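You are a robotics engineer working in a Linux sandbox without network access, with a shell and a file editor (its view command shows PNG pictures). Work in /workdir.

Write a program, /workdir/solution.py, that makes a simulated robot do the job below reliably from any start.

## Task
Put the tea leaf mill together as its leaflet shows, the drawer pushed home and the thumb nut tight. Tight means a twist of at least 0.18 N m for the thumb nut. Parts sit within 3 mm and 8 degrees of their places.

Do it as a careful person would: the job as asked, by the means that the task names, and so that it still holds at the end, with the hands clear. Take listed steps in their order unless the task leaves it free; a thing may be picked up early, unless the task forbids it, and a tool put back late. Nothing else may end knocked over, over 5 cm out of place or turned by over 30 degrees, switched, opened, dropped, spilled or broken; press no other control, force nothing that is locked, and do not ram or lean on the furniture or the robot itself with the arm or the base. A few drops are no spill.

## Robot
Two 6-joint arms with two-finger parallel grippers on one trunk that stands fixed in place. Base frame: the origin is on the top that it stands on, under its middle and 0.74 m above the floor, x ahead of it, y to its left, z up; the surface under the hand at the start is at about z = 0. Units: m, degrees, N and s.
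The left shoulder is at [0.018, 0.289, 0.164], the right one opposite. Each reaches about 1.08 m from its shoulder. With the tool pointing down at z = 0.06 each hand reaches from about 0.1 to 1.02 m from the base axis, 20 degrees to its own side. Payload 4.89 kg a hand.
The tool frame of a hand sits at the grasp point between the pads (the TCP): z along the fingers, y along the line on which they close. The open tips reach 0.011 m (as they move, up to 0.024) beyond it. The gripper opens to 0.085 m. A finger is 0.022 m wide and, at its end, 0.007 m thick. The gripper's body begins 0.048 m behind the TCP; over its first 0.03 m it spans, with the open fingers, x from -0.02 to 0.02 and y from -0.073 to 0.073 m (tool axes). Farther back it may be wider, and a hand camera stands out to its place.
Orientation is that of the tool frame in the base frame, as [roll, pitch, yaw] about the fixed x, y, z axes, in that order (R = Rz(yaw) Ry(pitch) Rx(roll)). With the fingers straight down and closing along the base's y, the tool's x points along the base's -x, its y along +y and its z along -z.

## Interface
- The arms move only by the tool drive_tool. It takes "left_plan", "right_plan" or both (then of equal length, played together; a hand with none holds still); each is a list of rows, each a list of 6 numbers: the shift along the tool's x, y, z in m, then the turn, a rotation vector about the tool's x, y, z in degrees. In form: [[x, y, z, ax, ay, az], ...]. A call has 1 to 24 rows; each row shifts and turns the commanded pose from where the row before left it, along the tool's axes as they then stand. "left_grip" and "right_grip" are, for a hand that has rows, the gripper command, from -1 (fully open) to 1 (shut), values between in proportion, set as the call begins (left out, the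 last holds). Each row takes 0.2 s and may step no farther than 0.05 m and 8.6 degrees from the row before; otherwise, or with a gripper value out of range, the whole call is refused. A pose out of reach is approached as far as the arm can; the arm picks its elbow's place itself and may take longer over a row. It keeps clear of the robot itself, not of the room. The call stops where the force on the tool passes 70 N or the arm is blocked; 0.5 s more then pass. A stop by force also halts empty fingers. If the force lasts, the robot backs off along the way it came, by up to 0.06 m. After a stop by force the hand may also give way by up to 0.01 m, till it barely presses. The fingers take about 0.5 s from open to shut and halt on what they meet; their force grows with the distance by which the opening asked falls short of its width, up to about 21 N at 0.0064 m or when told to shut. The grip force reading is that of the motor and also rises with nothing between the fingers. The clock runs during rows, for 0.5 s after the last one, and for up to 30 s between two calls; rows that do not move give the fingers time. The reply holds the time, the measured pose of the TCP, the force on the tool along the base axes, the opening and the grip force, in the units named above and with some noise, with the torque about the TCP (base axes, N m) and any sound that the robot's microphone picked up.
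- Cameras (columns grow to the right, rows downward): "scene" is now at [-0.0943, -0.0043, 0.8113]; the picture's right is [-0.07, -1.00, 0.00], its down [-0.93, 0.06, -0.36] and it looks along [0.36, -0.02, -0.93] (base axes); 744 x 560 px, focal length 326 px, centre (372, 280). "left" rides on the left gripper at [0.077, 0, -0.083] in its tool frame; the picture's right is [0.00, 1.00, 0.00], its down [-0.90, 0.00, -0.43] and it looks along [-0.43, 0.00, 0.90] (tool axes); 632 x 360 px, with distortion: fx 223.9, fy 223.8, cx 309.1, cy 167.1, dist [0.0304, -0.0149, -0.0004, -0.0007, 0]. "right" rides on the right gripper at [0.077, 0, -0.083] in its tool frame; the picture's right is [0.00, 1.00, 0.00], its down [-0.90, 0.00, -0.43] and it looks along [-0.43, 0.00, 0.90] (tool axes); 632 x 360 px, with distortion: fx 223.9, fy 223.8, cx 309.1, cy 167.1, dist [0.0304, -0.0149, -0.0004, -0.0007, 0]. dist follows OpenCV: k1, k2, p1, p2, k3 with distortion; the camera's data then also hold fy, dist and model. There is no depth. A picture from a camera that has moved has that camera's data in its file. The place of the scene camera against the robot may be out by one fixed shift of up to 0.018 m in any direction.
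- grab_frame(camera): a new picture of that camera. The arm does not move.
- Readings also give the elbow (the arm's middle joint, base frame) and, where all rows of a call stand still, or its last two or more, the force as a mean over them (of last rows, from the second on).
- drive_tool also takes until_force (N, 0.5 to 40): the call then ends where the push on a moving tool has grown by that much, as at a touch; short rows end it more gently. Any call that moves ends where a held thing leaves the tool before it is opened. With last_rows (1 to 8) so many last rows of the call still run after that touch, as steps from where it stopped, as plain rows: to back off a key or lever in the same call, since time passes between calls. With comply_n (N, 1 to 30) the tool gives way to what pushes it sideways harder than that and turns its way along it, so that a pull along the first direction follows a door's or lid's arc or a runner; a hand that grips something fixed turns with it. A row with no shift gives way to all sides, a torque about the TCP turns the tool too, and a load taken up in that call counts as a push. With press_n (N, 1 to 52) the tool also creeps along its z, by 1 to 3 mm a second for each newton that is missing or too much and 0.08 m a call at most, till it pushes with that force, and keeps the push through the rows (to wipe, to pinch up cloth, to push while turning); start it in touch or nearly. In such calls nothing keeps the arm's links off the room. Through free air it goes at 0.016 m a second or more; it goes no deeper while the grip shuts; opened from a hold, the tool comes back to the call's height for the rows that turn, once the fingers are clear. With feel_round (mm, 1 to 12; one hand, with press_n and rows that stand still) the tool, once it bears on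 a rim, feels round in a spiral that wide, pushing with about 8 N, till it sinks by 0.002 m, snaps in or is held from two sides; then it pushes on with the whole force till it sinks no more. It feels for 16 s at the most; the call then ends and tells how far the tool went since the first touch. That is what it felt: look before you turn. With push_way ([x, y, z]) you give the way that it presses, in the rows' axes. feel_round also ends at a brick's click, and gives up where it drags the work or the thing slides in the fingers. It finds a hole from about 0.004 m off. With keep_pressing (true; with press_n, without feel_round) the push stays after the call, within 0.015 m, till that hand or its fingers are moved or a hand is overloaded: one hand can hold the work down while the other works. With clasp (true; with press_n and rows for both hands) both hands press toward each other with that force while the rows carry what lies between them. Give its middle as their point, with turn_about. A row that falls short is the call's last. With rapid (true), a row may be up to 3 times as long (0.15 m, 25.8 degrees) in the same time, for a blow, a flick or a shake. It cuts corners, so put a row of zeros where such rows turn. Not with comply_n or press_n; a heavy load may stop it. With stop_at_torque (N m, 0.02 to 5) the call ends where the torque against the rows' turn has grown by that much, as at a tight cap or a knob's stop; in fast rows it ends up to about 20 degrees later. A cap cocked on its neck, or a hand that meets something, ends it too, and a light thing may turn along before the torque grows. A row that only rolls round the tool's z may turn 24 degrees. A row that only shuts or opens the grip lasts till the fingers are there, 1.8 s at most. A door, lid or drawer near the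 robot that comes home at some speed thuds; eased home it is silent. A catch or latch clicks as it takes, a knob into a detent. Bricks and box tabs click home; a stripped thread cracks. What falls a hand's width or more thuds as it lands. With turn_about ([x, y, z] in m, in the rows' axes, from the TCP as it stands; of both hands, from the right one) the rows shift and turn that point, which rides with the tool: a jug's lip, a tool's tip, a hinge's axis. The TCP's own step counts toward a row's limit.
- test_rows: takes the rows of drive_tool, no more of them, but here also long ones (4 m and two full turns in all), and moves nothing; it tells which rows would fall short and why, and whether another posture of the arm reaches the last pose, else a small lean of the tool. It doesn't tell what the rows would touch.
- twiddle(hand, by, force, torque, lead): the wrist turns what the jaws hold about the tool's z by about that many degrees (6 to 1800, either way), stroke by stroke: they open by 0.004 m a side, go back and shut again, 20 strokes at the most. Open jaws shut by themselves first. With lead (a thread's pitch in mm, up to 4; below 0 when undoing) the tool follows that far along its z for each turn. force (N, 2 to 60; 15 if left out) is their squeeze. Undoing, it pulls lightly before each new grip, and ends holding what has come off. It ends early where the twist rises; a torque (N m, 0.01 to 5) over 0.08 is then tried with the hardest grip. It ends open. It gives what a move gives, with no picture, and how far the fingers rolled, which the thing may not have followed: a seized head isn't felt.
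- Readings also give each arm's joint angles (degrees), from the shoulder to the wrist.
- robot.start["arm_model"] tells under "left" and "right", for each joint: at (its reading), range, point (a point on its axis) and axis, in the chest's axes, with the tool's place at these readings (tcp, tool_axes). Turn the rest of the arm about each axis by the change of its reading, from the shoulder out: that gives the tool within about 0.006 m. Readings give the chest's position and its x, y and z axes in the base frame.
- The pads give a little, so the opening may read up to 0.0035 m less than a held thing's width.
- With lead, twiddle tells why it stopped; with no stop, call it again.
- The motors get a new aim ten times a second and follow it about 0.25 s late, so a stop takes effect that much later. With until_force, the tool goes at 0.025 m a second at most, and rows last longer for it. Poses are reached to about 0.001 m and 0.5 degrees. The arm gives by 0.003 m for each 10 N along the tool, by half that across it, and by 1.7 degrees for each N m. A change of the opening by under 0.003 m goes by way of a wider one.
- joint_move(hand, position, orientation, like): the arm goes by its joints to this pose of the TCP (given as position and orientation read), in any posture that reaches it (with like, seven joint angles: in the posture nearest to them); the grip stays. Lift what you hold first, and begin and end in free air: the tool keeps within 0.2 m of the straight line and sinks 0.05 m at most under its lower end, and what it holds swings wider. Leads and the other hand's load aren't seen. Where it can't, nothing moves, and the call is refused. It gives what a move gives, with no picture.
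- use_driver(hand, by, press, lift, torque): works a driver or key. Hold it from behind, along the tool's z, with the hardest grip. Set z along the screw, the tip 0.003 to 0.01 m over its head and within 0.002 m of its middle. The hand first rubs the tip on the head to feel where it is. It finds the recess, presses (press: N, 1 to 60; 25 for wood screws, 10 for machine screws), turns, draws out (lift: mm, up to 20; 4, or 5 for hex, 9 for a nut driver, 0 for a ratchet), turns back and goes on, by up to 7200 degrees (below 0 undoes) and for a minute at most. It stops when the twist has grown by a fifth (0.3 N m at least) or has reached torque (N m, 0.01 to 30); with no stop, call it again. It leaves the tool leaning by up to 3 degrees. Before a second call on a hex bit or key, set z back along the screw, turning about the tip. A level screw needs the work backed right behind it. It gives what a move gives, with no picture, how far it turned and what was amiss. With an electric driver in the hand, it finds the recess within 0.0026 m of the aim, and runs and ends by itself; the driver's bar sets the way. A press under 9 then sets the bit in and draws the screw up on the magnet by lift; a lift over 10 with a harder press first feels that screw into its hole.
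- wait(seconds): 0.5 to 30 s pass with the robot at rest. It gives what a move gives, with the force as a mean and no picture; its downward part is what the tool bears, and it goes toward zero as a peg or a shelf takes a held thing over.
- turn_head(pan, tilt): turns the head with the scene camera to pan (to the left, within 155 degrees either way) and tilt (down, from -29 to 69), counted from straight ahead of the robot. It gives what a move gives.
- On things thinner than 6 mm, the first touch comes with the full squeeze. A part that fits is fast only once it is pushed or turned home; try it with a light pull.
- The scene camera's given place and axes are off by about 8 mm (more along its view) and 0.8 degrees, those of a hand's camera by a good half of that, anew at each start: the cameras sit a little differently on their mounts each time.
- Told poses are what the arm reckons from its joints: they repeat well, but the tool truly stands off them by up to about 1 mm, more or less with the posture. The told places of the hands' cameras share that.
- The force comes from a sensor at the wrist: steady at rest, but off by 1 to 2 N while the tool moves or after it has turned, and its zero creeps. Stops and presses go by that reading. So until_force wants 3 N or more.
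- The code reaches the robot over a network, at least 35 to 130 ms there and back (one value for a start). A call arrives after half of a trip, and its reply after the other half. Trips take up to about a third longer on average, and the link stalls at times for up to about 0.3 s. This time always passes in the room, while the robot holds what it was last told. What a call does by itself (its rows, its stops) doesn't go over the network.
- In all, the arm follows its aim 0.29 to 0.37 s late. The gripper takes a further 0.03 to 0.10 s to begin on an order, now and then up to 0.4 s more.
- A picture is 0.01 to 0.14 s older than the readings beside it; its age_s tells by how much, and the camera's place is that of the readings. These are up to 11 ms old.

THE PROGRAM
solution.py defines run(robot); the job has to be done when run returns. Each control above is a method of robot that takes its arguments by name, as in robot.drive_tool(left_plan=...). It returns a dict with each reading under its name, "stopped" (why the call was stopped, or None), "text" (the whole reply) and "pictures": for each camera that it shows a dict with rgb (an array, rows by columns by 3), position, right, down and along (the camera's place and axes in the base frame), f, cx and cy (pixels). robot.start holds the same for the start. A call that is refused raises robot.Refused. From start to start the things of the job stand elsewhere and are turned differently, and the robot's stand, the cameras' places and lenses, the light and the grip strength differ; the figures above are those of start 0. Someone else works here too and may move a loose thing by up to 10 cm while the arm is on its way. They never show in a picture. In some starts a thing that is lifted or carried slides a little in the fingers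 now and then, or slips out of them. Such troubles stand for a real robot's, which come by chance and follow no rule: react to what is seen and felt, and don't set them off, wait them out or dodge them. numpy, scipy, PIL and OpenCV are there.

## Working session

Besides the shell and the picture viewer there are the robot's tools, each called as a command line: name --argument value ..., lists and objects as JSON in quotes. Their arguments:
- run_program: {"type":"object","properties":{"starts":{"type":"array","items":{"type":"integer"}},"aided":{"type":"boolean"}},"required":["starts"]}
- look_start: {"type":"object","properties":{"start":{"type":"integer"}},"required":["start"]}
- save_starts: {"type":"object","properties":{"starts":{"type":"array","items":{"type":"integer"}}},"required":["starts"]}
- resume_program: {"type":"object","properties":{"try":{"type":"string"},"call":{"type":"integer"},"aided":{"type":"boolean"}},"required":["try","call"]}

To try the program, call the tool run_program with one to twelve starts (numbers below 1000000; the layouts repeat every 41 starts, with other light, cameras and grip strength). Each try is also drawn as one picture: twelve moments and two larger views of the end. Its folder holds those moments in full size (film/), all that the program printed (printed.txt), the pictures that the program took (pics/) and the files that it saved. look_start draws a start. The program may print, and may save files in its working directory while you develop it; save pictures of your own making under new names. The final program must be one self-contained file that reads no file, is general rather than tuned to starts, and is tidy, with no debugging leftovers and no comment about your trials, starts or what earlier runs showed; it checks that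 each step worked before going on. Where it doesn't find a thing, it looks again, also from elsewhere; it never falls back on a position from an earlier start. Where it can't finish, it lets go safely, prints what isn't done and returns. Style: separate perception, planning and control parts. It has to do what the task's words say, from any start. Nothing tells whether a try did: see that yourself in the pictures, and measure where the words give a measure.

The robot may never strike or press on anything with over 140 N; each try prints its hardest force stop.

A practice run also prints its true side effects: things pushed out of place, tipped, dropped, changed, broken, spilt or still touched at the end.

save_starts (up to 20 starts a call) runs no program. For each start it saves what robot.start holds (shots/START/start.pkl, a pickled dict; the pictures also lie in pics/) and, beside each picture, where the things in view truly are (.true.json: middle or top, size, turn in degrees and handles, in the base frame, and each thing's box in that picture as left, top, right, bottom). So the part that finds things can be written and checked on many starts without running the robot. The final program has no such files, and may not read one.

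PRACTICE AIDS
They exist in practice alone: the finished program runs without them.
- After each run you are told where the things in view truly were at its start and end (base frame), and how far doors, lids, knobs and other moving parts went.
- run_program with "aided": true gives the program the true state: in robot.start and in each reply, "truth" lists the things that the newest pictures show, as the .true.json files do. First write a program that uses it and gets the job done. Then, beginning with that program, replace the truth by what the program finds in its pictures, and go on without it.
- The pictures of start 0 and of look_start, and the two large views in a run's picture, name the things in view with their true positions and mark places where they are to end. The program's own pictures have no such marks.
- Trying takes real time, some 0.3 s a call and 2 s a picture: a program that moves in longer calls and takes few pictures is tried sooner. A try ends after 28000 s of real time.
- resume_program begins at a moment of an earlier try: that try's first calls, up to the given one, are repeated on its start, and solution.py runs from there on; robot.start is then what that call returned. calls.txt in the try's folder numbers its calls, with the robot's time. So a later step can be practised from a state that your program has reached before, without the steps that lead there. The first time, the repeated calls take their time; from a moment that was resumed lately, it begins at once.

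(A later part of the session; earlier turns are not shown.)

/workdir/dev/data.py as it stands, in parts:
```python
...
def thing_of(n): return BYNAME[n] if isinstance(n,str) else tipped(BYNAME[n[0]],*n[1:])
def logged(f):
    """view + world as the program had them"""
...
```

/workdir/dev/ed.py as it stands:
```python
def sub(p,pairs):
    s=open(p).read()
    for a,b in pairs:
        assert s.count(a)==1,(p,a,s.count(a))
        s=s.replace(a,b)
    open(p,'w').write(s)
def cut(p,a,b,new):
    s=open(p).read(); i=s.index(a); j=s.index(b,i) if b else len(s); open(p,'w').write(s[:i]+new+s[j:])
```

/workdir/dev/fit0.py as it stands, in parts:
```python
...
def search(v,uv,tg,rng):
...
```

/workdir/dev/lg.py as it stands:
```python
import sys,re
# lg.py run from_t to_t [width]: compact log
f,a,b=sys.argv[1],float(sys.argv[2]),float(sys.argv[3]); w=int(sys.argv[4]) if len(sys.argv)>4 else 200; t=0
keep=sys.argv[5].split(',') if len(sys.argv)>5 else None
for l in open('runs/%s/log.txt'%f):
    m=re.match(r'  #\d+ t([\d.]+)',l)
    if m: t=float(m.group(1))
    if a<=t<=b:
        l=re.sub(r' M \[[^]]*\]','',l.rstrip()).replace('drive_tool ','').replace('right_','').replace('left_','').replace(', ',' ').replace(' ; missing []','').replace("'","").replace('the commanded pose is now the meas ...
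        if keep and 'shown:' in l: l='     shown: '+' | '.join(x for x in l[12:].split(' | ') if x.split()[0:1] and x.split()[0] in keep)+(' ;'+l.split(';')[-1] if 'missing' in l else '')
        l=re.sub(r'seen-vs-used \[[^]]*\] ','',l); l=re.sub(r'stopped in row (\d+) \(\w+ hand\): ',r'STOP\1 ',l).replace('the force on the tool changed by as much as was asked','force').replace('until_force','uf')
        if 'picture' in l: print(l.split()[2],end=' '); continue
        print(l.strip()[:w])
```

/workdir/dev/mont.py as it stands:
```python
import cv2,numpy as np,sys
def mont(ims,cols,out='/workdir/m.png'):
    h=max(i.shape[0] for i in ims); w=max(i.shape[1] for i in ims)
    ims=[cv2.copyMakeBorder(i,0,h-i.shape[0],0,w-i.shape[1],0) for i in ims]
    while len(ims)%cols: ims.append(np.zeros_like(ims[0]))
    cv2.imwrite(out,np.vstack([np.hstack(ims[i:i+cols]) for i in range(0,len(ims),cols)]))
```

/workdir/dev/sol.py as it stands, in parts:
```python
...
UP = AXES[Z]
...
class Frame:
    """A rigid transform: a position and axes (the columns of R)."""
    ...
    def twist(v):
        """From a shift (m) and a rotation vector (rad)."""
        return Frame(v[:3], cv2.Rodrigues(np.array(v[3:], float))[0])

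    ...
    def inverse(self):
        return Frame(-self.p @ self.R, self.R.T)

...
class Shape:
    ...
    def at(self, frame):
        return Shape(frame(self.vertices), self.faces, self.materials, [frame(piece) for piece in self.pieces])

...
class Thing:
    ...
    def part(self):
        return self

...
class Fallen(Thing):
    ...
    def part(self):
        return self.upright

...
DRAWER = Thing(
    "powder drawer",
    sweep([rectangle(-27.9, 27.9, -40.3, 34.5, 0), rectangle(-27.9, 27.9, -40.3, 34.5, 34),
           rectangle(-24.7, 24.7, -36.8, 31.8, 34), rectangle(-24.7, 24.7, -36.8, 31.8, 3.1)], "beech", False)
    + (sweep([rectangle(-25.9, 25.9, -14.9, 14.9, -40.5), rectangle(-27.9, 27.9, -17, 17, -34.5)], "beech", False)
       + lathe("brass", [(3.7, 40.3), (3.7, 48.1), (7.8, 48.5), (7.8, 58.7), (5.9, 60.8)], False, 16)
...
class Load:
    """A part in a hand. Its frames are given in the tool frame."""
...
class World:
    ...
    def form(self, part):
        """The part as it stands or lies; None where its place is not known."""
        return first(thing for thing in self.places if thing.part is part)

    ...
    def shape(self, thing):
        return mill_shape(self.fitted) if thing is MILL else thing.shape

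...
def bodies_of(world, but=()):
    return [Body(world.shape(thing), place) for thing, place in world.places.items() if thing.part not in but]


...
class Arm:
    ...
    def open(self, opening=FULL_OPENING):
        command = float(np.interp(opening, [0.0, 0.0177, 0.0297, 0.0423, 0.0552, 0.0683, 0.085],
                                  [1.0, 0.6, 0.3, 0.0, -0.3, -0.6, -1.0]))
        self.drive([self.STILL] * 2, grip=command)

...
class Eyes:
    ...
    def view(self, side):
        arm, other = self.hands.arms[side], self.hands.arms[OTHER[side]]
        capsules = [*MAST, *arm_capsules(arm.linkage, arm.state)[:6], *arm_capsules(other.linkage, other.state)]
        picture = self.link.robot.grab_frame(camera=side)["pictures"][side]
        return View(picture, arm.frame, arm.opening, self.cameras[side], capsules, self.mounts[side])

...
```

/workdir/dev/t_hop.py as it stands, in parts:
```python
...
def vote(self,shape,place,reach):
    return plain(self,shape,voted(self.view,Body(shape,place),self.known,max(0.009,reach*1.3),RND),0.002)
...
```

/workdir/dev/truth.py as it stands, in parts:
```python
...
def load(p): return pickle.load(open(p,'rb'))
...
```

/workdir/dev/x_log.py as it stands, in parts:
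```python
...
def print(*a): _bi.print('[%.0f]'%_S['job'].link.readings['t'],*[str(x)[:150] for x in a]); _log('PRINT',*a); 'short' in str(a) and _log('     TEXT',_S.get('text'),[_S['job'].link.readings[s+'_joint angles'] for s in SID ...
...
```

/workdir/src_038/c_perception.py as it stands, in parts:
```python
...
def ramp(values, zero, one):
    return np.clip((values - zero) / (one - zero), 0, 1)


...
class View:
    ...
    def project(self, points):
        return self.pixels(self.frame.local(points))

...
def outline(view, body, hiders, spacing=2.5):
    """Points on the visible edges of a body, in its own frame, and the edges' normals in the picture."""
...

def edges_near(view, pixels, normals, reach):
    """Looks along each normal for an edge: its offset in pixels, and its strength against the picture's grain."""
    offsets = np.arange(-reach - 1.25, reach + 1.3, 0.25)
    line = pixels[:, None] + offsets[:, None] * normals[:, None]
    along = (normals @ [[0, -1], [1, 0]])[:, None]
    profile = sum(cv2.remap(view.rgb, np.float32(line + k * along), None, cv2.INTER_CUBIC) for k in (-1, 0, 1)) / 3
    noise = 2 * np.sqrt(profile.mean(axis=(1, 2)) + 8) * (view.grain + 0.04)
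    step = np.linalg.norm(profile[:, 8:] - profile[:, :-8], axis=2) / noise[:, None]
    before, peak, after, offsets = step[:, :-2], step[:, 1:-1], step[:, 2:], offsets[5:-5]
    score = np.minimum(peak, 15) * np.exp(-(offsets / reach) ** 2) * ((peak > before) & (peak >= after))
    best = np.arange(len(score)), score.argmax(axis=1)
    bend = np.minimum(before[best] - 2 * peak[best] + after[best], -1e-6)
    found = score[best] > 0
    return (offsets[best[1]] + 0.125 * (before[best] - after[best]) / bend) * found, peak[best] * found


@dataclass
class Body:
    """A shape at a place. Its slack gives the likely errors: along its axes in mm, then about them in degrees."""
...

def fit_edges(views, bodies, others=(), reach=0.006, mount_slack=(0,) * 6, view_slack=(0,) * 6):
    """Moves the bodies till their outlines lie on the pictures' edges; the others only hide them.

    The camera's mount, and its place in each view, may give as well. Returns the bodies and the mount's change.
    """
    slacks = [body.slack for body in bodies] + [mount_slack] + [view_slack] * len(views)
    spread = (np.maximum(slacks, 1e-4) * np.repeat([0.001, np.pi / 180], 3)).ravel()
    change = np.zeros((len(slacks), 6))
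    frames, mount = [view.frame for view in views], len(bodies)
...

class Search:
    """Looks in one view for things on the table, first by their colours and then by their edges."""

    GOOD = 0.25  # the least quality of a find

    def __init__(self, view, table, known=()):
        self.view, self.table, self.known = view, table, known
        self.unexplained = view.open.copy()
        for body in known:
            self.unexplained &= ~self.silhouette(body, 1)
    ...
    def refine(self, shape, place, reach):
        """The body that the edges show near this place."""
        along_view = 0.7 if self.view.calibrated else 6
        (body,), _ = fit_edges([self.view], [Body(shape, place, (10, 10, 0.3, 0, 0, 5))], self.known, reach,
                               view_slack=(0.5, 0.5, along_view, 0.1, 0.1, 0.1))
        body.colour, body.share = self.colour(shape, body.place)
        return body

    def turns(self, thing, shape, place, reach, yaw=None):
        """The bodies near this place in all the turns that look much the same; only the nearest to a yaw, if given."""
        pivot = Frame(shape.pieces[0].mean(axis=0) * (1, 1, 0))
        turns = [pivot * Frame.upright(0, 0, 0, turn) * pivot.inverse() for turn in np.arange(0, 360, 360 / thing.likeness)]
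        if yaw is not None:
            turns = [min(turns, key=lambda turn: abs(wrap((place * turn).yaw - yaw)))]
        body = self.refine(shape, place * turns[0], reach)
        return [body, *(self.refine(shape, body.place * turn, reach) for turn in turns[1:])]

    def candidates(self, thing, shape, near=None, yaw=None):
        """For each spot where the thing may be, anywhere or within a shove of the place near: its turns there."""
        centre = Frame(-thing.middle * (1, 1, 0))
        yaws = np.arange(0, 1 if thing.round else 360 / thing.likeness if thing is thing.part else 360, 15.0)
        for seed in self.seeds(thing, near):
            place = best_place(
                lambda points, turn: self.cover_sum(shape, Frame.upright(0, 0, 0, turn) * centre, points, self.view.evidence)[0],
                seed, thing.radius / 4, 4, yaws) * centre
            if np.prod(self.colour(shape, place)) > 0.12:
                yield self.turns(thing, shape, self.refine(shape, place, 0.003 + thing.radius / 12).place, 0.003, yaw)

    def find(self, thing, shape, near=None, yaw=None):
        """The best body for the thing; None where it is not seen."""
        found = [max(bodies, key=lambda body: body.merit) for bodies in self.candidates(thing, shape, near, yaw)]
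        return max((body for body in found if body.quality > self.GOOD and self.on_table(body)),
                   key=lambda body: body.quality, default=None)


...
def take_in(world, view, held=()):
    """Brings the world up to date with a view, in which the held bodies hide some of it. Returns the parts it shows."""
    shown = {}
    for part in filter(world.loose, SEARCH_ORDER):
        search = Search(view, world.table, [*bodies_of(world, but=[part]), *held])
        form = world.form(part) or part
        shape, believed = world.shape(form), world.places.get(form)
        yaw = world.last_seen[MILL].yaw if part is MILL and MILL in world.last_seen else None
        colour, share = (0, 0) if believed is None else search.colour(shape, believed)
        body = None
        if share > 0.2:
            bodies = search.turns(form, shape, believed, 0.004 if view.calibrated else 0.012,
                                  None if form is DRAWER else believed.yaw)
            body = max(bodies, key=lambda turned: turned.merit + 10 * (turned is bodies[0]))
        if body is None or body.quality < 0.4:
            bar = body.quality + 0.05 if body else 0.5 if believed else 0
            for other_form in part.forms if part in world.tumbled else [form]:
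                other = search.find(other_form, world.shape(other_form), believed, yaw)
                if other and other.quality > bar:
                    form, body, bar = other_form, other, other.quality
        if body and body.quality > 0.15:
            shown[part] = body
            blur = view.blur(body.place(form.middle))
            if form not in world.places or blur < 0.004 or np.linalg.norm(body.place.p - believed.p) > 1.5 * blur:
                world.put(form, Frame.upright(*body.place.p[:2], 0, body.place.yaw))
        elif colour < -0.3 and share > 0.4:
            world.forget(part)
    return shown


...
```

```bash
cd /workdir; cat > /tmp/e.py <<'EOF'
import sys; sys.path.insert(0,'dev')
from ed import *
p='src/c_perception.py'
cut(p,'def edges_near(','@dataclass\nclass Body','''def edges_across(view, pixels, normals, reach):
    """Along each normal, by quarter pixels: how strong an edge is there against the picture's grain, and its offset."""
    offsets = np.arange(-reach - 1.25, reach + 1.3, 0.25)
    line = pixels[:, None] + offsets[:, None] * normals[:, None]
    along = (normals @ [[0, -1], [1, 0]])[:, None]
    profile = sum(cv2.remap(view.rgb, np.float32(line + k * along), None, cv2.INTER_CUBIC) for k in (-1, 0, 1)) / 3
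    noise = 2 * np.sqrt(profile.mean(axis=(1, 2)) + 8) * (view.grain + 0.04)
    step = np.linalg.norm(profile[:, 8:] - profile[:, :-8], axis=2) / noise[:, None]
    before, peak, after = step[:, :-2], step[:, 1:-1], step[:, 2:]
    bend = np.minimum(before - 2 * peak + after, -1e-6)
    return peak * ((peak > before) & (peak >= after)), offsets[5:-5] + (0.125 * (before - after) / bend).clip(-0.2, 0.2)


def edges_near(view, pixels, normals, reach):
    """The offset and the strength of the likeliest edge along each normal."""
    strengths, offsets = edges_across(view, pixels, normals, reach)
    best = np.arange(len(pixels)), np.argmax(np.minimum(strengths, 15) * np.exp(-(offsets / reach) ** 2), axis=1)
    return offsets[best] * (strengths[best] > 0), strengths[best]


''')
sub(p,[
('''def fit_edges(''','''def vote(view, body, others, moves):
    """Of the places that blends of these moves (twists, either way) lead to, that with most of the outline on edges."""
    points, normals = outline(view, body, [body, *others])
    if len(points) < 10:
        return body.place
    pixels, moves = view.project(body.place(points)), np.array(moves)
    pulls = np.array([np.sum((view.project(body.place(points + move[:3] + np.cross(move[3:], points))) - pixels) * normals, axis=1)
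                      for move in moves])
    reach, width = np.ceil(np.abs(pulls).sum(axis=0).max()) + 1, max(3.2, np.abs(pulls).max() / 3)
    edges = ramp(edges_across(view, pixels, normals, reach)[0], 1.5, 4)
    near = np.minimum(cv2.GaussianBlur(edges, (0, 0), width, sigmaY=1e-3) * 2.5 * width, 1)
    blends = np.array(list(itertools.product(np.linspace(-1, 1, 17), repeat=len(moves))))
    votes = near[np.arange(len(points)), np.int32(4 * (blends @ pulls + reach) + 0.5)].sum(axis=1)
    return body.place * Frame.twist(blends[np.argmax(votes * (1 - 0.05 * np.sum(blends**2, axis=1)))] @ moves)


def fit_edges('''),
('''        """The body that the edges show near this place."""
''','''        """The body that the edges show within reach of this place."""
        radius = np.linalg.norm(shape.vertices[:, :2], axis=1).max()
        place = vote(self.view, Body(shape, place), self.known, reach * np.diag([1, 1, 0, 0, 0, 1 / radius])[[0, 1, 5]])
'''),
('''(10, 10, 0.3, 0, 0, 5))], self.known, reach,''','''(10, 10, 0.3, 0, 0, 5))], self.known, 0.002,'''),
('''    def turns(self, thing, shape, place, reach, yaw=None):''','''    def turns(self, thing, shape, place, yaw=None):'''),
('''        body = self.refine(shape, place * turns[0], reach)
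        return [body, *(self.refine(shape, body.place * turn, reach) for turn in turns[1:])]
''','''        body = self.refine(shape, place * turns[0], 0.009 if self.view.calibrated else 0.016)
        return [body, *(self.refine(shape, body.place * turn, 0.009) for turn in turns[1:])]
'''),
('''self.refine(shape, place, 0.003 + thing.radius / 12).place, 0.003, yaw)''','''self.refine(shape, place, 0.005 + thing.radius / 10).place, yaw)'''),
('''        found = [max(bodies, key=lambda body: body.merit) for bodies in self.candidates(thing, shape, near, yaw)]
''','''        found = map(best_turn, self.candidates(thing, shape, near, yaw))
'''),
('''            bodies = search.turns(form, shape, believed, 0.004 if view.calibrated else 0.012,
                                  None if form is DRAWER else believed.yaw)
            body = max(bodies, key=lambda turned: turned.merit + 10 * (turned is bodies[0]))
''','''            body = best_turn(search.turns(form, shape, believed, None if form is DRAWER else believed.yaw), 10)
'''),
('''class Search:
''','''def best_turn(bodies, lead=0):
    """Of one thing in several turns, the one that fits best in edges and colours; the first of them has this lead."""
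    return max(bodies, key=lambda body: body.merit + 2 * bodies[0].points * body.colour + lead * (body is bodies[0]))


class Search:
''')])
EOF
python3 /tmp/e.py; python3 dev/build.py; cat dev/t_hold.py; cat dev/t_att.py
```

```text
from data import *
import sys,time
for r in [x for a in sys.argv[1:] for x in sorted(glob.glob(a))]:
    ld=None; out=[]; M=recal(r); print('MOUNT',r,tw(M).round(1))
    for f in sorted(glob.glob(r+'/v*.pkl')):
        d=load(f)
        if not d['load']: continue
        v,W=logged(f); v.aim(M); part=v.load.part
        if d['load'][4] is None:
            if out: print(' '.join(out))
            ld=Load(part,v.load.hold,v.load.taken); out=['\n'+r[5:]+' '+part.name]; first=None
        if part not in v.inview: continue
        t=time.time(); b=follow_load(v,ld,bodies_of(W)); P=v.hand*ld.in_tool; th=v.raw[part]
        e=(np.array(th['centre'])-P(part.middle))*1e3
        if first is None: first=v.hand.R.T@e
        e=e-v.hand.R@first
        ax=v.hand.R[:,1]; out.append('\n  %s s%.2f dz%.1f dh%.1f lean %.0f/%d slip %.1f'%(f[-7:-4],b.support,e[2],e@np.cross(ax,UP),P.lean,th['tilt'],(ld.pads.inverse()*ld.slip*ld.pads).p[2]*1e3)+(' <<<' if np.abs(e).max()>1.7 or abs(P.lean-th['tilt'])>1.7 else ''))
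    print(' '.join(out))
"""attitude offline on the logged inspections"""
from data import *
import sys,re,time,sol
def nm(t): return t.name.split()[-1]+('' if t is t.part else '(%s%d)'%('XYZ'[t.axis],t.angle))
_fit=sol.fit_edges; LOG=[]
def fit(views,bodies,*a,**k):
    r=_fit(views,bodies,*a,**k)
    if len(views)>1: LOG.append((bodies[0].shape,bodies[0].slack[3],r[0][0]))
    return r
sol.fit_edges=fit
for run in sys.argv[1:]:
    cur=None; seen=set()
    for l in open(run+'/log.txt'):
        if l.startswith('>> inspect'): part=BYNAME[l[11:].strip()]; cur=[]
        m=re.search(r'picture (v\d+)',l)
        if m and cur is not None: cur.append(m.group(1))
        if l.startswith('>> ') and 'inspect' not in l and 'calibrate' not in l: cur=None
        if 'ATTITUDE' in l and cur:
            key=l[l.index('true'):]
            if os.environ.get("ONCE") and key in seen and 'None' not in l or len(os.environ.get('ONLY',''))and os.environ['ONLY'] not in part.name: continue
            seen.add(key)
            vs=[logged(f'{run}/{c}.pkl') for c in cur[-6:][1::2]]; W=vs[-1][1]; LOG.clear(); t0=time.time()
            r=attitude(W,part,[v for v,_ in vs]); th=vs[-1][0].raw[part]
            best={}
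            for sh,loose,b in LOG:
                k=nm([f for f in part.forms if f.shape is sh][0])+'~'*bool(loose)
                if k not in best or b.merit>best[k].merit: best[k]=b
            print(run[5:],cur[-1],'true',th['tilt'],th['yaw'],'->',r and (nm(r[0]),((r[1](r[0].middle)-th['centre'])*1000).round(1).tolist(),round(r[1].yaw)),'%.0fs'%(time.time()-t0),' '.join('%s +%d-%d=%d'%(k,b.support*b.points,(1-b.support)*b.points,b.merit) for k,b in sorted(best.items(),key=lambda x:-x[1].merit)[:4]),flush=True)
            if r and os.environ.get('GRASP') and th['tilt']>5:
                W.put(*r); l_=type('L',(),{})(); l_.readings=load(f'{run}/{cur[-1]}.pkl')['last']; W.wall=0.55
                P=Planner(W,{h:Arm(l_,h,LINK[h]) for h in SIDES}); g=P.direct(r[0]) or P.relay(r[0]); print('      grasp',g and (g.choice.side,nm(g.load.form),g.load.hold,g.choice.way[-1][3:]))
```

```bash
cd /workdir; cat > dev/t_hold2.py <<'EOF'
from data import *
import sys,time,copy
def follow2(view, load, others):
    def fit(shape, place, slack, reach=0.003):
        return fit_edges([view], [Body(shape, place, slack)], others, reach)[0][0]
    if not load.looked:
        slack = (3, 3, 3, 2, 2, 0 if load.form.round else 1)
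        load.looked = view.hand.inverse() * fit(load.form.shape, view.hand * load.in_tool, slack, 0.004).place
    pads = view.hand * load.pads
    shape = load.form.shape.at(load.pads.inverse() * load.slip * load.looked)
    still = moved = fit(shape, pads, (0,) * 6)
    for reach in (1, 0.5):
        place = vote(view, moved, others, reach * np.array([(0, 0, 0.01, 0, 0, 0), (0, 0, 0, 0, 0.25, 0)]))
        moved = fit(shape, place, (0.3, 0, 4, 0, 4, 0), 0.0015)
    if moved.support > max(still.support + 0.04, 0.6):
        load.slip = view.hand.inverse() * moved.place * load.pads.inverse() * load.slip
    return Body(load.form.shape, view.hand * load.slip * load.looked, support=max(still.support, moved.support))
out=[]
for r in sys.argv[2:]:
    lds=None
    for f in sorted(glob.glob(r+'/v*.pkl')):
        d=load(f)
        if not d['load']: continue
        v,W=logged(f); form=v.load.form; part=form.part
        if d['load'][4] is None: lds=[Load(form,v.load.hold,v.load.taken) for _ in range(2)]; first=None
        if lds is None or part not in v.inview or form is not part: continue
        th=v.raw[part]; row=dict(f=f[5:],t=part.name,tilt=th['tilt'])
        for k,(fn,ld) in enumerate(zip((follow_load,follow2),lds)):
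            t=time.time(); b=fn(v,ld,bodies_of(W)); P=v.hand*ld.in_tool
            e=(np.array(th['centre'])-P(part.middle))*1e3
            if first is None: first=v.hand.R.T@e
            e=e-v.hand.R@first; ax=v.hand.R[:,1]
            row[k]=(e[2],e@np.cross(ax,UP),P.lean-th['tilt'],b.support,(ld.pads.inverse()*ld.slip*ld.pads).p[2]*1e3,time.time()-t)
        out.append(row)
pickle.dump(out,open(sys.argv[1],'wb'))
EOF
export OMP_NUM_THREADS=1; (python3 dev/t_hold2.py /tmp/h1.pkl runs/038_* runs/032_start1* & python3 dev/t_hold2.py /tmp/h2.pkl runs/037_* runs/032_start[268]* ; wait); cat > /tmp/s.py <<'EOF'
import pickle,numpy as np
np.set_printoptions(suppress=True,linewidth=200)
R=pickle.load(open('/tmp/h1.pkl','rb'))+pickle.load(open('/tmp/h2.pkl','rb'))
for t in sorted({r['t'] for r in R}):
  s='%-7s'%t.split()[-1]
  for k in (0,1):
    a=np.array([r[k] for r in R if r['t']==t]); s+=' | n%d dz>2 %d dh>2 %d lean>3 %d t%.2f'%(len(a),(abs(a[:,0])>2).sum(),(abs(a[:,1])>2).sum(),(abs(a[:,2])>3).sum(),a[:,5].mean())
  print(s)
bad=lambda x:max(abs(x[0]),abs(x[1]))>2.5 or abs(x[2])>3.5
for r in R:
    if bad(r[0]) or bad(r[1]): print(r['t'][-6:],r['f'],r['tilt'],np.round(r[0][:5],1),np.round(r[1][:5],1))
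EOF
python3 /tmp/s.py
```

```text
cone    | n96 dz>2 0 dh>2 0 lean>3 0 t0.26 | n96 dz>2 0 dh>2 0 lean>3 0 t0.08
ring    | n125 dz>2 12 dh>2 0 lean>3 26 t0.34 | n125 dz>2 17 dh>2 1 lean>3 32 t0.11
hopper  | n101 dz>2 4 dh>2 1 lean>3 0 t0.38 | n101 dz>2 2 dh>2 4 lean>3 4 t0.13
lid     | n100 dz>2 1 dh>2 0 lean>3 0 t0.32 | n100 dz>2 0 dh>2 0 lean>3 0 t0.10
crank   | n117 dz>2 32 dh>2 0 lean>3 18 t0.28 | n117 dz>2 22 dh>2 0 lean>3 12 t0.09
drawer  | n242 dz>2 18 dh>2 8 lean>3 17 t0.53 | n242 dz>2 20 dh>2 8 lean>3 23 t0.18
nut     | n127 dz>2 0 dh>2 0 lean>3 4 t0.24 | n127 dz>2 1 dh>2 0 lean>3 5 t0.07
 crank 038_start0/v050.pkl 1 [ 2.9 -0.5  4.8  0.7  0.4] [ 2.9 -0.4  5.2  0.7  0.6]
 crank 038_start0/v051.pkl 5 [ 2.9 -0.1 -4.6  0.8  0.4] [ 2.9  0.  -4.2  0.7  0.6]
 crank 038_start30/v050.pkl 0 [-2.8 -0.3  0.5  0.9  0.4] [-2.8 -0.2  0.3  0.9  0. ]
drawer 038_start31/v017.pkl 4 [ 1.7  0.9 -3.8  0.8 -2.2] [ 1.9  0.9 -3.8  0.8 -2.4]
drawer 038_start31/v018.pkl 4 [ 2.3  0.9 -3.9  0.7 -2.2] [ 2.5  0.9 -3.9  0.7 -2.4]
drawer 038_start31/v019.pkl 4 [-1.   0.3 -1.4  0.7  0. ] [ 8.2 -0.  -1.   0.7 -8. ]
drawer 038_start31/v020.pkl 0 [-192.3    3.7    0.2    0.3    0. ] [-183.     3.     5.3    0.4   -8. ]
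drawer 038_start31/v021.pkl 0 [-8.2  2.4  3.7  0.7 -7.5] [-7.3  2.7  3.6  0.7 -8.4]
drawer 038_start31/v022.pkl 0 [ -0.5   4.7   0.4   0.8 -24.1] [ -1.9   4.2   3.9   0.7 -21.7]
drawer 038_start31/v023.pkl 0 [-20.1   5.4   0.7   0.8 -21.9] [-19.    5.7   0.8   0.7 -22.6]
drawer 038_start31/v024.pkl 0 [  2.1   3.4   2.6   0.7 -39.6] [ -8.8   0.7   9.8   0.6 -27.2]
r ring 038_start32/v038.pkl 1 [-1.6  0.2  0.9  0.9  2.5] [ 0.5 -1.6 10.4  0.9 -0.2]
r ring 038_start32/v039.pkl 3 [-1.9  1.  -2.8  0.9  2.5] [ 0.1 -0.9 10.5  0.8 -0.2]
r ring 038_start32/v040.pkl 0 [-2.3  0.8  0.   0.9  2.5] [-0.3 -1.  13.3  0.8 -0.2]
r ring 038_start32/v041.pkl 0 [-1.6  0.6  0.3  0.9  2.5] [ 0.3 -1.7 15.   0.8 -0.2]
r ring 038_start33/v031.pkl 0 [-0.7  0.1  2.4  0.7  1.7] [ 0.8 -1.7 10.2  0.8 -0.2]
r ring 038_start33/v032.pkl 2 [-0.5 -0.  -1.5  0.7  1.7] [ 0.8 -1.9 10.3  0.8 -0.2]
r ring 038_start35/v031.pkl 4 [-0.3  0.3 -3.8  0.8  1.2] [ 0.1  0.4 -3.6  0.8  0.8]
er lid 038_start35/v043.pkl 2 [ 3.4  0.3  1.9  0.9 -2.8] [ 0.7 -0.  -0.3  0.8 -0.1]
 crank 038_start35/v054.pkl 3 [-3.   0.5 -2.9  0.9  0.5] [-2.8  0.4 -2.8  0.9  0.3]
r ring 038_start36/v028.pkl 1 [-2.4 -0.2 -0.6  0.8  1.9] [-2.5 -0.1 -0.6  0.8  2. ]
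 crank 038_start36/v052.pkl 0 [ 2.1 -0.5  4.2  0.9  0.4] [-0.3  0.1  0.1  0.9  0. ]
 crank 038_start36/v053.pkl 4 [ 1.7 -1.2 -3.9  0.9  0.4] [-0.5 -0.4  0.2  0.9  0. ]
r ring 038_start37/v038.pkl 4 [-1.5  1.1 -3.7  0.5  0. ] [-1.5  1.1 -3.7  0.5  0. ]
r ring 038_start37/v039.pkl 5 [-2.1  1.4 -4.8  0.5  0. ] [-2.1  1.4 -4.8  0.5  0. ]
 crank 038_start37/v066.pkl 1 [-2.5  0.8  3.5  0.8 -0.8] [-3.   1.   4.2  0.8 -0.7]
 crank 038_start37/v067.pkl 5 [-2.6  1.  -4.8  0.8 -0.8] [-3.2  1.2 -4.1  0.9 -0.7]
 crank 038_start37/v068.pkl 4 [-3.   0.7 -2.6  0.8  0.7] [-3.2  0.9 -2.7  0.8  1. ]
 crank 038_start37/v069.pkl 4 [-2.5  1.  -2.4  0.8  0.7] [-2.7  1.2 -2.5  0.8  1. ]
 crank 038_start39/v079.pkl 5 [ 5.9  0.5 -0.3  0.6 -6.9] [-1.1  0.5 -0.2  0.6  0.1]
 crank 038_start39/v080.pkl 0 [ 6.3  0.9  0.1  0.7 -6.9] [-0.7  0.4  0.1  0.6  0.1]
 crank 038_start39/v081.pkl 1 [ 6.6  1.  -0.2  0.6 -6.9] [-0.3  0.4 -0.3  0.6  0.1]
 crank 038_start39/v082.pkl 1 [ 6.7  1.2  0.3  0.7 -6.9] [-0.2  0.6  0.2  0.6  0.1]
mb nut 038_start39/v086.pkl 0 [ 0.  -0.   0.1  0.8  0. ] [ 0.9 -1.4  9.2  0.9 -1.2]
r ring 032_start12/v028.pkl 0 [-0.   0.   6.2  0.8  0.1] [0.3 0.8 0.1 0.8 0. ]
r ring 032_start12/v029.pkl 6 [-0.5 -0.1 -5.8  0.8  0.1] [-1.2  1.6  5.7  0.8  0.9]
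r ring 032_start12/v030.pkl 7 [ 1.2  0.  -6.3  0.8 -0.8] [-0.4  1.6  5.6  0.8  0.9]
hopper 032_start12/v038.pkl 1 [ 4.2  1.6  1.   0.8 -7.1] [-2.6  3.5  9.1  0.8 -0.2]
hopper 032_start12/v039.pkl 0 [ 4.   2.   1.9  0.8 -7.1] [-2.4  3.5  8.7  0.8 -0.5]
 crank 032_start12/v050.pkl 1 [-2.7  0.6  1.9  0.9  0. ] [-2.4  0.5  1.9  0.9 -0.2]
 crank 032_start12/v051.pkl 3 [-2.9  0.6 -1.9  0.9  0. ] [-2.6  0.4 -1.9  0.9 -0.2]
r ring 032_start13/v035.pkl 0 [-0.   0.   8.4  0.8 -0.5] [-0.1  1.4  0.1  0.7  0. ]
r ring 032_start13/v036.pkl 8 [ 0.5 -0.  -7.6  0.9 -0.5] [-1.3  1.2  2.2  0.9  1.5]
r ring 032_start13/v037.pkl 9 [-0.1  0.4 -8.4  0.9 -0.2] [-1.5  1.9  1.5  0.9  1.5]
r ring 032_start13/v038.pkl 8 [-0.6 -0.2 -6.9  0.8 -0.2] [-2.1  1.2  2.1  0.8  1.5]
hopper 032_start13/v043.pkl 2 [ 4.7  0.3 -0.7  0.8 -6.6] [-1.2  3.   6.2  0.7 -0.6]
hopper 032_start13/v044.pkl 3 [ 4.9  0.4 -2.8  0.8 -6.6] [-1.1  2.9  6.7  0.7 -0.6]
r ring 032_start15/v044.pkl 0 [ 0.  -0.   5.7  0.8 -0.3] [-0.2 -0.   5.8  0.9 -0.1]
r ring 032_start15/v045.pkl 5 [ 0.5  0.2 -4.8  0.8 -0.3] [ 0.4  0.2 -4.7  0.8 -0.1]
r ring 032_start15/v046.pkl 6 [ 0.1  0.  -5.5  0.8 -0.3] [-0.  -0.  -5.6  0.8 -0.1]
r ring 032_start15/v051.pkl 7 [-0.  -0.  -6.5  0.8  0. ] [-0.  -0.  -6.5  0.8  0. ]
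r ring 032_start15/v052.pkl 6 [-0.3  0.  -5.8  0.8  0. ] [-0.3  0.  -5.8  0.8  0. ]
r ring 032_start15/v053.pkl 7 [ 2.7  0.6 -0.9  0.7 -3.3] [-0.6  1.   1.2  0.8  0. ]
r ring 032_start16/v033.pkl 0 [ 0.  -0.   0.5  0.7  0. ] [-4.1  1.4  6.1  0.7  4.1]
r ring 032_start16/v034.pkl 1 [-0.8  0.6  1.2  0.6  0.7] [-4.2  1.7  4.3  0.7  4.1]
r ring 032_start16/v035.pkl 2 [-0.2  0.3 -1.4  0.6  0.7] [-3.5  1.5  1.7  0.7  4.1]
 crank 032_start16/v051.pkl 0 [ 0.  -0.   3.9  0.9  0.4] [-2.1  0.6  0.1  0.8  0. ]
 crank 032_start16/v052.pkl 4 [-2.4  0.5 -0.9  0.8  0. ] [-3.2  0.6 -2.2  0.9  1.6]
 crank 032_start16/v053.pkl 2 [-5.2  0.2 -1.2  0.8  1. ] [-2.5 -0.4  2.4  0.9  1.6]
 crank 032_start17/v055.pkl 4 [-4.2  1.4 -3.7  0.9  0.6] [-3.7  1.2 -3.7  0.9  0. ]
 crank 032_start17/v056.pkl 4 [-3.7  0.7 -3.7  0.9  0.6] [-3.2  0.5 -3.7  0.9  0. ]
drawer 037_start22/v027.pkl 26 [ 16.8   0.6 -25.8   0.5  -2.4] [ 16.7   0.7 -25.9   0.6  -2.3]
drawer 037_start22/v028.pkl 26 [ 17.4   0.6 -25.7   0.5  -2.4] [ 17.3   0.6 -26.    0.6  -2.3]
drawer 037_start22/v029.pkl 26 [ 17.1   0.8 -25.5   0.5  -2.4] [ 16.9   0.9 -25.2   0.5  -2.3]
drawer 037_start22/v030.pkl 26 [ 17.    1.2 -25.6   0.5  -2.4] [ 16.9   1.3 -25.4   0.5  -2.3]
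drawer 037_start22/v031.pkl 26 [ 17.8   0.8 -25.6   0.5  -2.4] [ 17.7   0.8 -25.5   0.5  -2.3]
drawer 037_start22/v032.pkl 27 [ 17.3   0.8 -26.8   0.5  -2.4] [ 17.2   0.9 -26.9   0.6  -2.3]
drawer 037_start22/v033.pkl 26 [ 17.7   0.5 -25.7   0.4  -2.4] [ 17.6   0.6 -25.5   0.6  -2.3]
drawer 037_start22/v038.pkl 0 [0.6 0.7 3.8 0.7 0.2] [-2.5  1.3  4.4  0.8  3.5]
mb nut 037_start22/v108.pkl 180 [  -0.     0.  -179.8    1.     0. ] [  -0.     0.  -179.8    1.     0. ]
mb nut 037_start22/v109.pkl 180 [  -0.4    0.2 -179.3    0.9   -2.4] [  -0.6    0.3 -178.8    0.9   -2.2]
mb nut 037_start22/v110.pkl 179 [   0.1   -0.4 -177.7    0.9   -2.4] [  -0.1   -0.2 -178.2    0.9   -2.2]
 crank 037_start23/v071.pkl 4 [ 0.8 -1.2 -3.9  0.9  0.7] [-0.8 -0.5 -0.7  0.8  0.2]
r ring 037_start24/v035.pkl 2 [ 2.  -1.4  4.2  0.7 -1.1] [-1.  -0.1 -1.2  0.6  2. ]
drawer 037_start25/v016.pkl 27 [ 17.4   3.  -26.8   0.4   0. ] [ 17.4   3.  -26.8   0.5   0. ]
drawer 037_start25/v017.pkl 29 [ 18.6   4.  -28.9   0.3   0. ] [ 18.6   4.  -28.9   0.4   0. ]
drawer 037_start25/v018.pkl 30 [ 18.9   4.4 -29.8   0.4   0. ] [ 18.9   4.4 -29.8   0.4   0. ]
r ring 037_start25/v028.pkl 0 [ 0.  -0.   0.2  0.6  0. ] [-2.4 -1.4  9.2  0.6  2.1]
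r ring 037_start25/v029.pkl 3 [-2.5  0.8 -2.6  0.7  3.3] [-2.6  0.9 -2.6  0.7  3.4]
r ring 037_start25/v030.pkl 3 [-2.5  0.3 -2.9  0.7  3.3] [-2.7  0.3 -2.8  0.7  3.4]
r ring 037_start25/v031.pkl 5 [-2.9  0.8 -4.8  0.8  3.3] [-3.   0.9 -4.8  0.8  3.4]
r ring 037_start25/v032.pkl 0 [-3.4  0.6  4.7  0.7  5. ] [-3.8  0.7  4.7  0.7  5.4]
r ring 037_start25/v033.pkl 5 [-2.6  0.5 -1.5  0.8  3.8] [-2.6  0.5 -1.2  0.8  3.8]
r ring 037_start25/v034.pkl 1 [-2.6  0.1 -0.6  0.8  3.8] [-2.7  0.1 -0.8  0.8  3.8]
r ring 037_start25/v038.pkl 0 [0.  0.  9.3 0.7 1.9] [-0.2 -0.   9.4  0.8  2.1]
r ring 037_start25/v039.pkl 9 [ 0.6 -0.2 -8.8  0.8  1.9] [-0.8  1.1  3.   0.8  3.3]
r ring 037_start25/v040.pkl 9 [-0.   0.2 -8.8  0.7  1.9] [-1.4  1.5  3.   0.8  3.3]
r ring 037_start25/v041.pkl 6 [ 1.2 -0.5 -4.3  0.7  1.1] [0.4 1.2 7.2 0.7 2. ]
r ring 037_start27/v033.pkl 0 [-3.  -0.3  4.6  0.8  3.2] [-3.2 -0.3  4.3  0.8  3.4]
r ring 037_start28/v031.pkl 4 [-0.3 -0.1 -2.   0.8 -3.4] [ 5.1  3.5  8.4  0.6 -8.8]
r ring 037_start28/v032.pkl 1 [ 0.5  0.5 -0.6  0.8 -3.4] [ 2.6  0.2  4.2  0.7 -5.4]
drawer 037_start34/v015.pkl 7 [ 4.6 -1.3 -0.9  0.7 -7.1] [ 1.9 -1.9 -5.7  0.6 -5.7]
drawer 037_start34/v016.pkl 1 [ 4.7 -0.6 -0.8  0.7 -7.1] [ 2.8 -1.6  3.9  0.7 -6.4]
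drawer 037_start34/v017.pkl 1 [ 1.9  0.4  1.6  0.8 -5.2] [ 2.7 -1.5  3.6  0.7 -6.4]
drawer 037_start34/v018.pkl 7 [ 0.3  0.6 -2.1  0.8 -4.3] [ 3.6 -1.  -6.7  0.6 -8.9]
r ring 037_start34/v043.pkl 6 [ 0.4 -0.3 -1.5  0.8  0.5] [ 0.8 -0.7 -5.7  0.7  0. ]
 crank 037_start34/v065.pkl 0 [-0.   0.6  0.3  0.9 -0.3] [ 3.7 -0.   6.2  0.9 -0.1]
drawer 037_start6/v015.pkl 7 [-0.4 -1.7 -5.5  0.7 -4.2] [ 0.  -2.9 -1.5  0.7 -3.6]
drawer 037_start6/v016.pkl 12 [ 0.7 -0.6 -6.2  0.7 -7. ] [ 0.9 -1.  -8.6  0.6 -8. ]
drawer 037_start6/v017.pkl 6 [ 0.4 -0.9 -6.   0.8 -7. ] [ 0.7 -1.4 -3.6  0.6 -8. ]
 crank 032_start2/v049.pkl 2 [-4.5  1.5  4.6  0.9  0. ] [ 0.1  0.1 -1.5  0.9 -0.2]
 crank 032_start2/v050.pkl 5 [-2.9 -0.2 -1.1  0.8  0.8] [ 0.1 -0.5  2.   0.8 -0.2]
 crank 032_start2/v051.pkl 1 [-4.9  1.4  3.5  0.9  0.2] [ 0.2 -0.1  2.   0.8 -0.2]
 crank 032_start2/v052.pkl 4 [-5.5  0.9 -3.2  0.8  0.2] [-6.2  0.8 -1.7  0.8 -0.1]
r ring 032_start20/v029.pkl 0 [0.  0.  8.3 0.6 0.8] [1.2 1.4 0.3 0.6 0. ]
r ring 032_start20/v030.pkl 3 [0.7 1.4 7.9 0.7 0.8] [1.3 1.6 5.4 0.7 0.3]
r ring 032_start20/v031.pkl 2 [0.4 0.2 9.4 0.8 0.4] [0.4 0.2 9.6 0.8 0.4]
 crank 032_start20/v048.pkl 0 [-2.1  0.5  4.2  0.8 -0.9] [-2.8  0.7  5.1  0.8 -0.8]
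 crank 032_start20/v049.pkl 4 [-2.5  0.7 -3.8  0.8 -0.9] [-3.1  0.9 -3.2  0.8 -0.8]
 crank 032_start20/v050.pkl 4 [-2.4  0.1 -3.5  0.8 -0.9] [-3.   0.3 -3.3  0.8 -0.8]
 crank 032_start21/v059.pkl 0 [ 1.5 -0.7  4.3  0.9  0.7] [ 1.3 -0.5  4.5  0.9  1. ]
 crank 032_start21/v060.pkl 4 [ 1.3 -1.2 -3.9  0.8  0.7] [ 1.2 -1.  -3.8  0.8  1. ]
```

```bash
cd /workdir; python3 dev/lg.py 038_start31 92 175 200 drawer,base
```

```text
#61 t92.0 r 12 rows  [294.8 265.1 224.3 -8.9 -32.1] F [0.4 -0.2 -0.8] o 0.0563
>> slide_in right [499.0 -170.0 44.0 -29.0 -32.0] score 0.013 drawer
#63 t97.2 r 22 rows  [536.7 -190.5 223.9 -28.8 -32.2] F [-0.2 0.4 0.9] o 0.0563
v015 load:  s0.69 slip [0.0 0.0 0.0] true-used [-2.3 1.8 0.8] tilt 1/0
shown: base c0.50 s0.84 v0.4 e[1.1 -0.8] y0.3
#65 t103.5 r 24 rows {uf: 5.0} [535.2 -190.7 110.1 -28.8 -32.0] F [0.1 -0.5 -0.7] o 0.0563
#66 t107.0 r 14 rows {uf: 5.0} [537.2 -190.7 46.7 -28.9 -31.7] F [0.3 -0.4 -0.3] o 0.0563
v016 load:  s0.76 slip [-0.1 -2.2 3.8] true-used [-1.5 0.9 1.5] tilt 1/4
shown: base c0.72 s0.92 v0.5 e[0.2 0.0] y0.2
#68 t108.6 r 2 rows {uf: 5.0} [535.1 -189.7 49.8 -28.8 -28.4] F [0.5 0.4 -0.7] o 0.0563
v017 load:  s0.76 slip [-0.1 -2.2 3.8] true-used [-1.2 1.4 1.5] tilt 4/0
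shown: base c0.73 s0.91 v0.5 e[0.3 0.1] y0.2
#70 t111.3 r 7 rows {uf: 10 comply_n: 1.5} [513.5 -177.8 50.3 -28.7 -28.1] F [0.0 -1.1 1.5] o 0.0563
v018 load:  s0.72 slip [-0.1 -2.2 3.8] true-used [-1.7 0.6 2.1] tilt 4/0
shown: base c0.80 s0.86 v0.5 e[-0.3 -0.1] y0.2
#72 t114.3 r 8 rows {uf: 10 comply_n: 1.5} [488.0 -163.9 49.9 -28.8 -27.5] F [4.4 -1.1 1.0] o 0.0563
v019 load:  s0.74 slip [0.2 0.0 7.0] true-used [-2.3 0.8 -1.3] tilt 4/3
shown: base c0.78 s0.85 v0.5 e[-0.0 -0.5] y-0.3
#74 t117.8 r 10 rows {uf: 10} [523.7 -183.7 49.5 -28.6 -27.5] F [-0.9 -0.5 -0.8] o 0.0563
PRINT Setback: the leaf mill base has moved
#75 t120.0 r 24 rows {uf: 12} [523.2 -183.3 80.4 -28.6 -27.4] F [0.5 0.6 0.4] o 0.0 STOP9 the held thing left the tool;  {STOP9 the held thing left the tool; }
#76 t125.5 r 24 rows {uf: 12} [522.6 -183.4 199.8 -28.6 -27.4] F [-0.5 -0.2 -0.2] o 0.0
#77 t127.3 r 6 rows {uf: 12} [523.7 -183.0 224.7 -28.6 -27.4] F [0.8 0.7 0.4] o 0.0
>> slide_in right [484.0 -160.0 46.0 -28.0 -25.0] score 0.015 drawer
#79 t128.5 r 2 rows  [521.6 -181.7 225.0 -28.1 -25.1] F [0.4 0.2 0.3] o 0.0
v020 load:  s0.30 slip [0.2 0.0 7.0] true-used [0.6 -0.9 -192.6] tilt 0/0
shown: base c0.60 s0.93 v0.5 e[0.1 -0.8] y-0.2
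#81 t134.7 r 24 rows {uf: 5.0} [522.7 -180.5 113.1 -28.6 -25.1] F [-0.8 0.5 -0.2] o 0.0
#82 t138.2 r 14 rows {uf: 5.0} [522.7 -181.0 49.4 -28.1 -24.8] F [-0.2 -0.6 0.3] o 0.0
v021 load:  s0.69 slip [-0.1 -7.6 3.6] true-used [-1.1 -1.5 -8.4] tilt 0/4
shown: base c0.72 s0.88 v0.5 e[-0.7 -0.3] y-0.5
#84 t140.1 r 3 rows {uf: 5.0} [521.2 -181.9 56.9 -28.5 -28.3] F [0.6 -0.2 -0.6] o 0.0
v022 load:  s0.78 slip [0.1 -24.1 3.9] true-used [1.8 -1.1 -0.7] tilt 0/0
shown: base c0.75 s0.94 v0.5 e[-0.6 -0.4] y-0.4
#86 t142.3 r 5 rows {uf: 5.0} [521.4 -180.9 74.2 -28.5 -28.0] F [-0.8 1.3 0.4] o 0.0
v023 load:  s0.75 slip [-0.1 -21.9 4.7] true-used [1.8 -2.5 -20.3] tilt 0/1
shown: base c0.73 s0.94 v0.6 e[-0.5 -0.2] y-0.4
#88 t144.2 r 3 rows {uf: 5.0} [521.2 -180.7 70.6 -28.0 -27.3] F [0.6 -0.3 -0.3] o 0.0
v024 load:  s0.68 slip [0.1 -19.2 2.8] true-used [0.7 -1.9 -18.7] tilt 0/2
shown: base c0.74 s0.92 v0.6 e[-0.5 -0.0] y-0.4
#90 t145.9 r 2 rows {uf: 5.0} [521.9 -181.2 68.2 -28.6 -29.5] F [-0.2 0.3 0.0] o 0.0
PRINT Setback: the part does not come into line with the mill
#91 t147.4 r 2 rows {grip: -0.69} [521.9 -181.2 68.1 -28.6 -29.5] F [-0.3 0.3 0.0] o 0.0717
#92 t152.9 r 24 rows {uf: 12} [522.3 -181.3 186.9 -28.6 -29.3] F [-0.3 0.1 -0.6] o 0.0717
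#93 t155.4 r 9 rows {uf: 12} [522.2 -181.7 224.3 -28.6 -29.3] F [0.3 -0.3 0.5] o 0.0717
>> seek powder drawer
#95 t157.6 r 7 rows  [477.4 -181.9 257.2 -0.2 0.6] F [-0.1 -1.0 -0.6] o 0.0717
v025 shown: base c0.64 s0.89 v0.9 e[-0.6 -0.6] y-0.5
>> inspect powder drawer
#98 t162.2 r 6 rows  [465.6 -186.8 224.8 30.0 26.1] F [0.0 -1.9 -1.9] o 0.0717
v026 shown: base c0.55 s0.89 v0.7 e[-0.6 -0.4] y-0.1
#100 t167.9 r 23 rows {uf: 5.0} [465.8 -186.9 116.5 29.9 26.1] F [-0.3 -0.3 0.2] o 0.0717
v027 shown: base c0.57 s0.84 v0.8 e[-0.5 0.1] y-0.2
#103 t170.1 r 6 rows  [465.2 -187.0 225.3 29.9 26.0] F [-0.6 -0.5 -0.5] o 0.0717
#105 t173.2 r 11 rows  [509.6 -202.7 225.0 109.9 26.0] F [-0.5 -1.4 -1.6] o 0.0717
v028 shown: base c0.60 s0.81 v0.9 e[-0.3 -0.8] y-0.3
```

```bash
cd /workdir; cat > dev/t_slip.py <<'EOF'
"""true slips of held parts, against what the program made of them"""
from data import *
import sys,time,copy
for r in sys.argv[1:]:
    seqs=[]
    for f in sorted(glob.glob(r+'/v*.pkl')):
        d=load(f)
        if not d['load']: continue
        form=thing_of(d['load'][0]); part=form.part
        if d['load'][4] is None: seqs.append([part.name.split()[-1],f[-7:-4],[]]); first=None
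        th={t['name']:t for t in d['truth']}.get(part.name)
        if not seqs or not th or form is not part: continue
        s=d['side']; H=Frame(d['last'][s+'_position'],Rotation.from_euler('xyz',d['last'][s+'_orientation'],degrees=True).as_matrix())
        P=H*Frame(*d['load'][3]); e=(np.array(th['centre'])-P(part.middle))*1e3
        if first is None: first=H.R.T@e
        e=e-H.R@first
        seqs[-1][2].append((e[2],e@np.cross(H.R[:,1],UP),th['tilt'],P.lean))
    for n,v,rows in seqs:
        a=np.array(rows)
        if len(a) and (np.abs(a[:,:2]).max()>1.6 or np.abs(a[:,2]-a[:,3]).max()>2): print(r[5:],n,v,' '.join('%.1f/%.1f/%d(%.0f)'%x for x in rows))
EOF
python3 dev/t_slip.py runs/038_* runs/037_* runs/032_*
```

```text
038_start31 drawer 014 -0.0/0.0/1(0) 0.8/-0.3/1(0) 0.2/0.4/1(0) 0.4/0.5/4(4) 1.0/0.5/4(4) 0.6/-0.2/4(5) -190.6/3.2/0(7) -14.9/2.4/0(7) -23.7/4.4/0(4) -40.9/4.6/0(4) -37.0/4.6/0(5)
038_start32 ring 037 0.0/0.0/0(0) 0.4/0.2/1(1) 0.0/0.9/3(3) -0.4/0.8/0(3) 0.3/0.5/0(3)
038_start35 ring 028 0.0/0.0/0(0) 0.3/0.7/0(0) 0.1/0.5/1(1) 0.5/0.4/4(1)
038_start37 drawer 014 -0.0/0.0/0(0) -2.9/0.3/3(1)
038_start37 cone 027 -0.0/-0.0/0(1) -2.8/-0.1/3(0) -2.4/0.3/1(2)
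038_start37 ring 037 -0.0/0.0/0(0) -1.5/1.1/4(0) -2.1/1.4/5(0)
038_start37 crank 065 -0.0/0.0/0(0) -0.1/0.0/1(0) -0.2/0.5/5(5) 2.0/-0.1/4(5) 2.5/0.2/4(5)
038_start39 crank 078 -0.0/0.0/0(0) -4.0/0.0/5(0) -3.6/-0.3/0(5) -3.2/-0.4/1(5) -3.1/-0.2/1(6)
037_start22 drawer 025 -0.0/0.0/0(0) -3.7/-0.9/4(0) 13.8/0.3/26(3) 14.4/0.3/26(3) 14.1/0.5/26(2) 14.0/0.9/26(2) 14.8/0.5/26(2) 14.3/0.5/27(3) 14.7/0.2/26(2)
037_start22 drawer 042 -0.0/0.0/0(0) 0.0/0.9/0(0) -0.7/0.9/0(0) -0.0/0.5/0(0) -0.0/1.1/0(0) -0.0/1.1/0(1) -0.1/1.0/0(0) 0.4/1.7/0(0) -0.3/1.2/0(0)
037_start22 nut 108 -0.0/0.0/180(0) -2.8/0.4/180(0) -2.3/-0.1/179(0)
037_start23 nut 075 0.0/-0.0/0(0) -3.3/0.3/1(0) -3.2/0.2/1(2) -2.6/-0.6/1(2)
037_start25 drawer 014 0.0/0.0/0(0) 0.8/-0.0/0(0) 17.4/3.0/27(0) 18.6/4.0/29(0) 18.9/4.4/30(0)
037_start25 ring 028 0.0/-0.0/0(0) 0.7/0.6/3(3) 0.6/0.0/3(3) 0.3/0.6/5(3) 1.4/0.0/0(3) 1.1/0.0/5(7) 1.1/-0.0/1(3)
037_start25 ring 038 0.0/0.0/0(0) 0.6/-0.2/9(9) -0.0/0.2/9(9) 0.5/-0.5/6(10)
037_start27 ring 030 -0.0/0.0/0(0) 0.3/-1.2/0(0) -0.1/-0.3/1(1) 0.1/-1.1/0(2)
037_start28 ring 030 0.0/0.0/0(0) -4.3/1.0/4(0) -3.5/1.4/1(2)
037_start34 drawer 014 0.0/-0.0/0(0) -4.0/-1.4/7(0) -3.8/-1.6/1(6) -3.9/-1.5/1(6) -6.1/-0.6/7(3)
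037_start34 ring 040 0.0/0.0/0(0) 0.4/-0.4/1(0) 0.2/-0.4/0(0) 0.8/-0.7/6(0)
037_start38 drawer 026 -0.0/-0.0/0(0) 0.3/0.6/0(0) -1.9/0.2/5(1) -2.1/0.5/2(2) -2.5/0.2/2(2) -2.0/-0.2/2(2)
037_start38 nut 065 -0.0/0.0/0(0) -0.3/0.6/0(0) -0.6/0.2/0(0) -0.5/0.4/4(1)
037_start6 drawer 014 0.0/-0.0/0(0) -5.1/-2.7/7(0) -8.5/-1.2/12(2) -8.6/-2.5/6(7)
032_start12 drawer 014 -0.0/0.0/0(0) -1.4/-0.9/4(0) -1.2/-1.0/1(3) -1.7/-0.9/1(3) -1.3/-0.8/1(3)
032_start12 hopper 035 -0.0/-0.0/0(0) -0.2/0.4/0(0) 0.2/1.0/0(0) -2.9/2.0/1(1) -3.1/2.4/0(1)
032_start13 hopper 042 0.0/-0.0/0(0) -1.8/1.3/2(0) -1.7/1.2/3(2)
032_start15 drawer 030 -0.0/0.0/0(0) -2.5/1.1/4(0) -1.6/1.3/1(3) -2.3/1.1/1(3) -2.3/0.8/1(2)
032_start15 ring 051 -0.0/-0.0/7(0) -0.3/0.0/6(0) -0.7/-0.8/7(0)
032_start15 hopper 057 0.0/0.0/0(0) -2.7/0.3/0(0) -2.8/-0.2/0(0)
032_start17 drawer 011 -0.0/0.0/0(0) 0.8/-0.0/1(0) -1.1/0.0/2(0) -1.0/0.0/0(2) -1.0/-0.1/0(2) -0.9/-0.3/0(2)
032_start17 crank 054 -0.0/-0.0/0(0) -3.7/1.2/4(0) -3.2/0.5/4(0)
```

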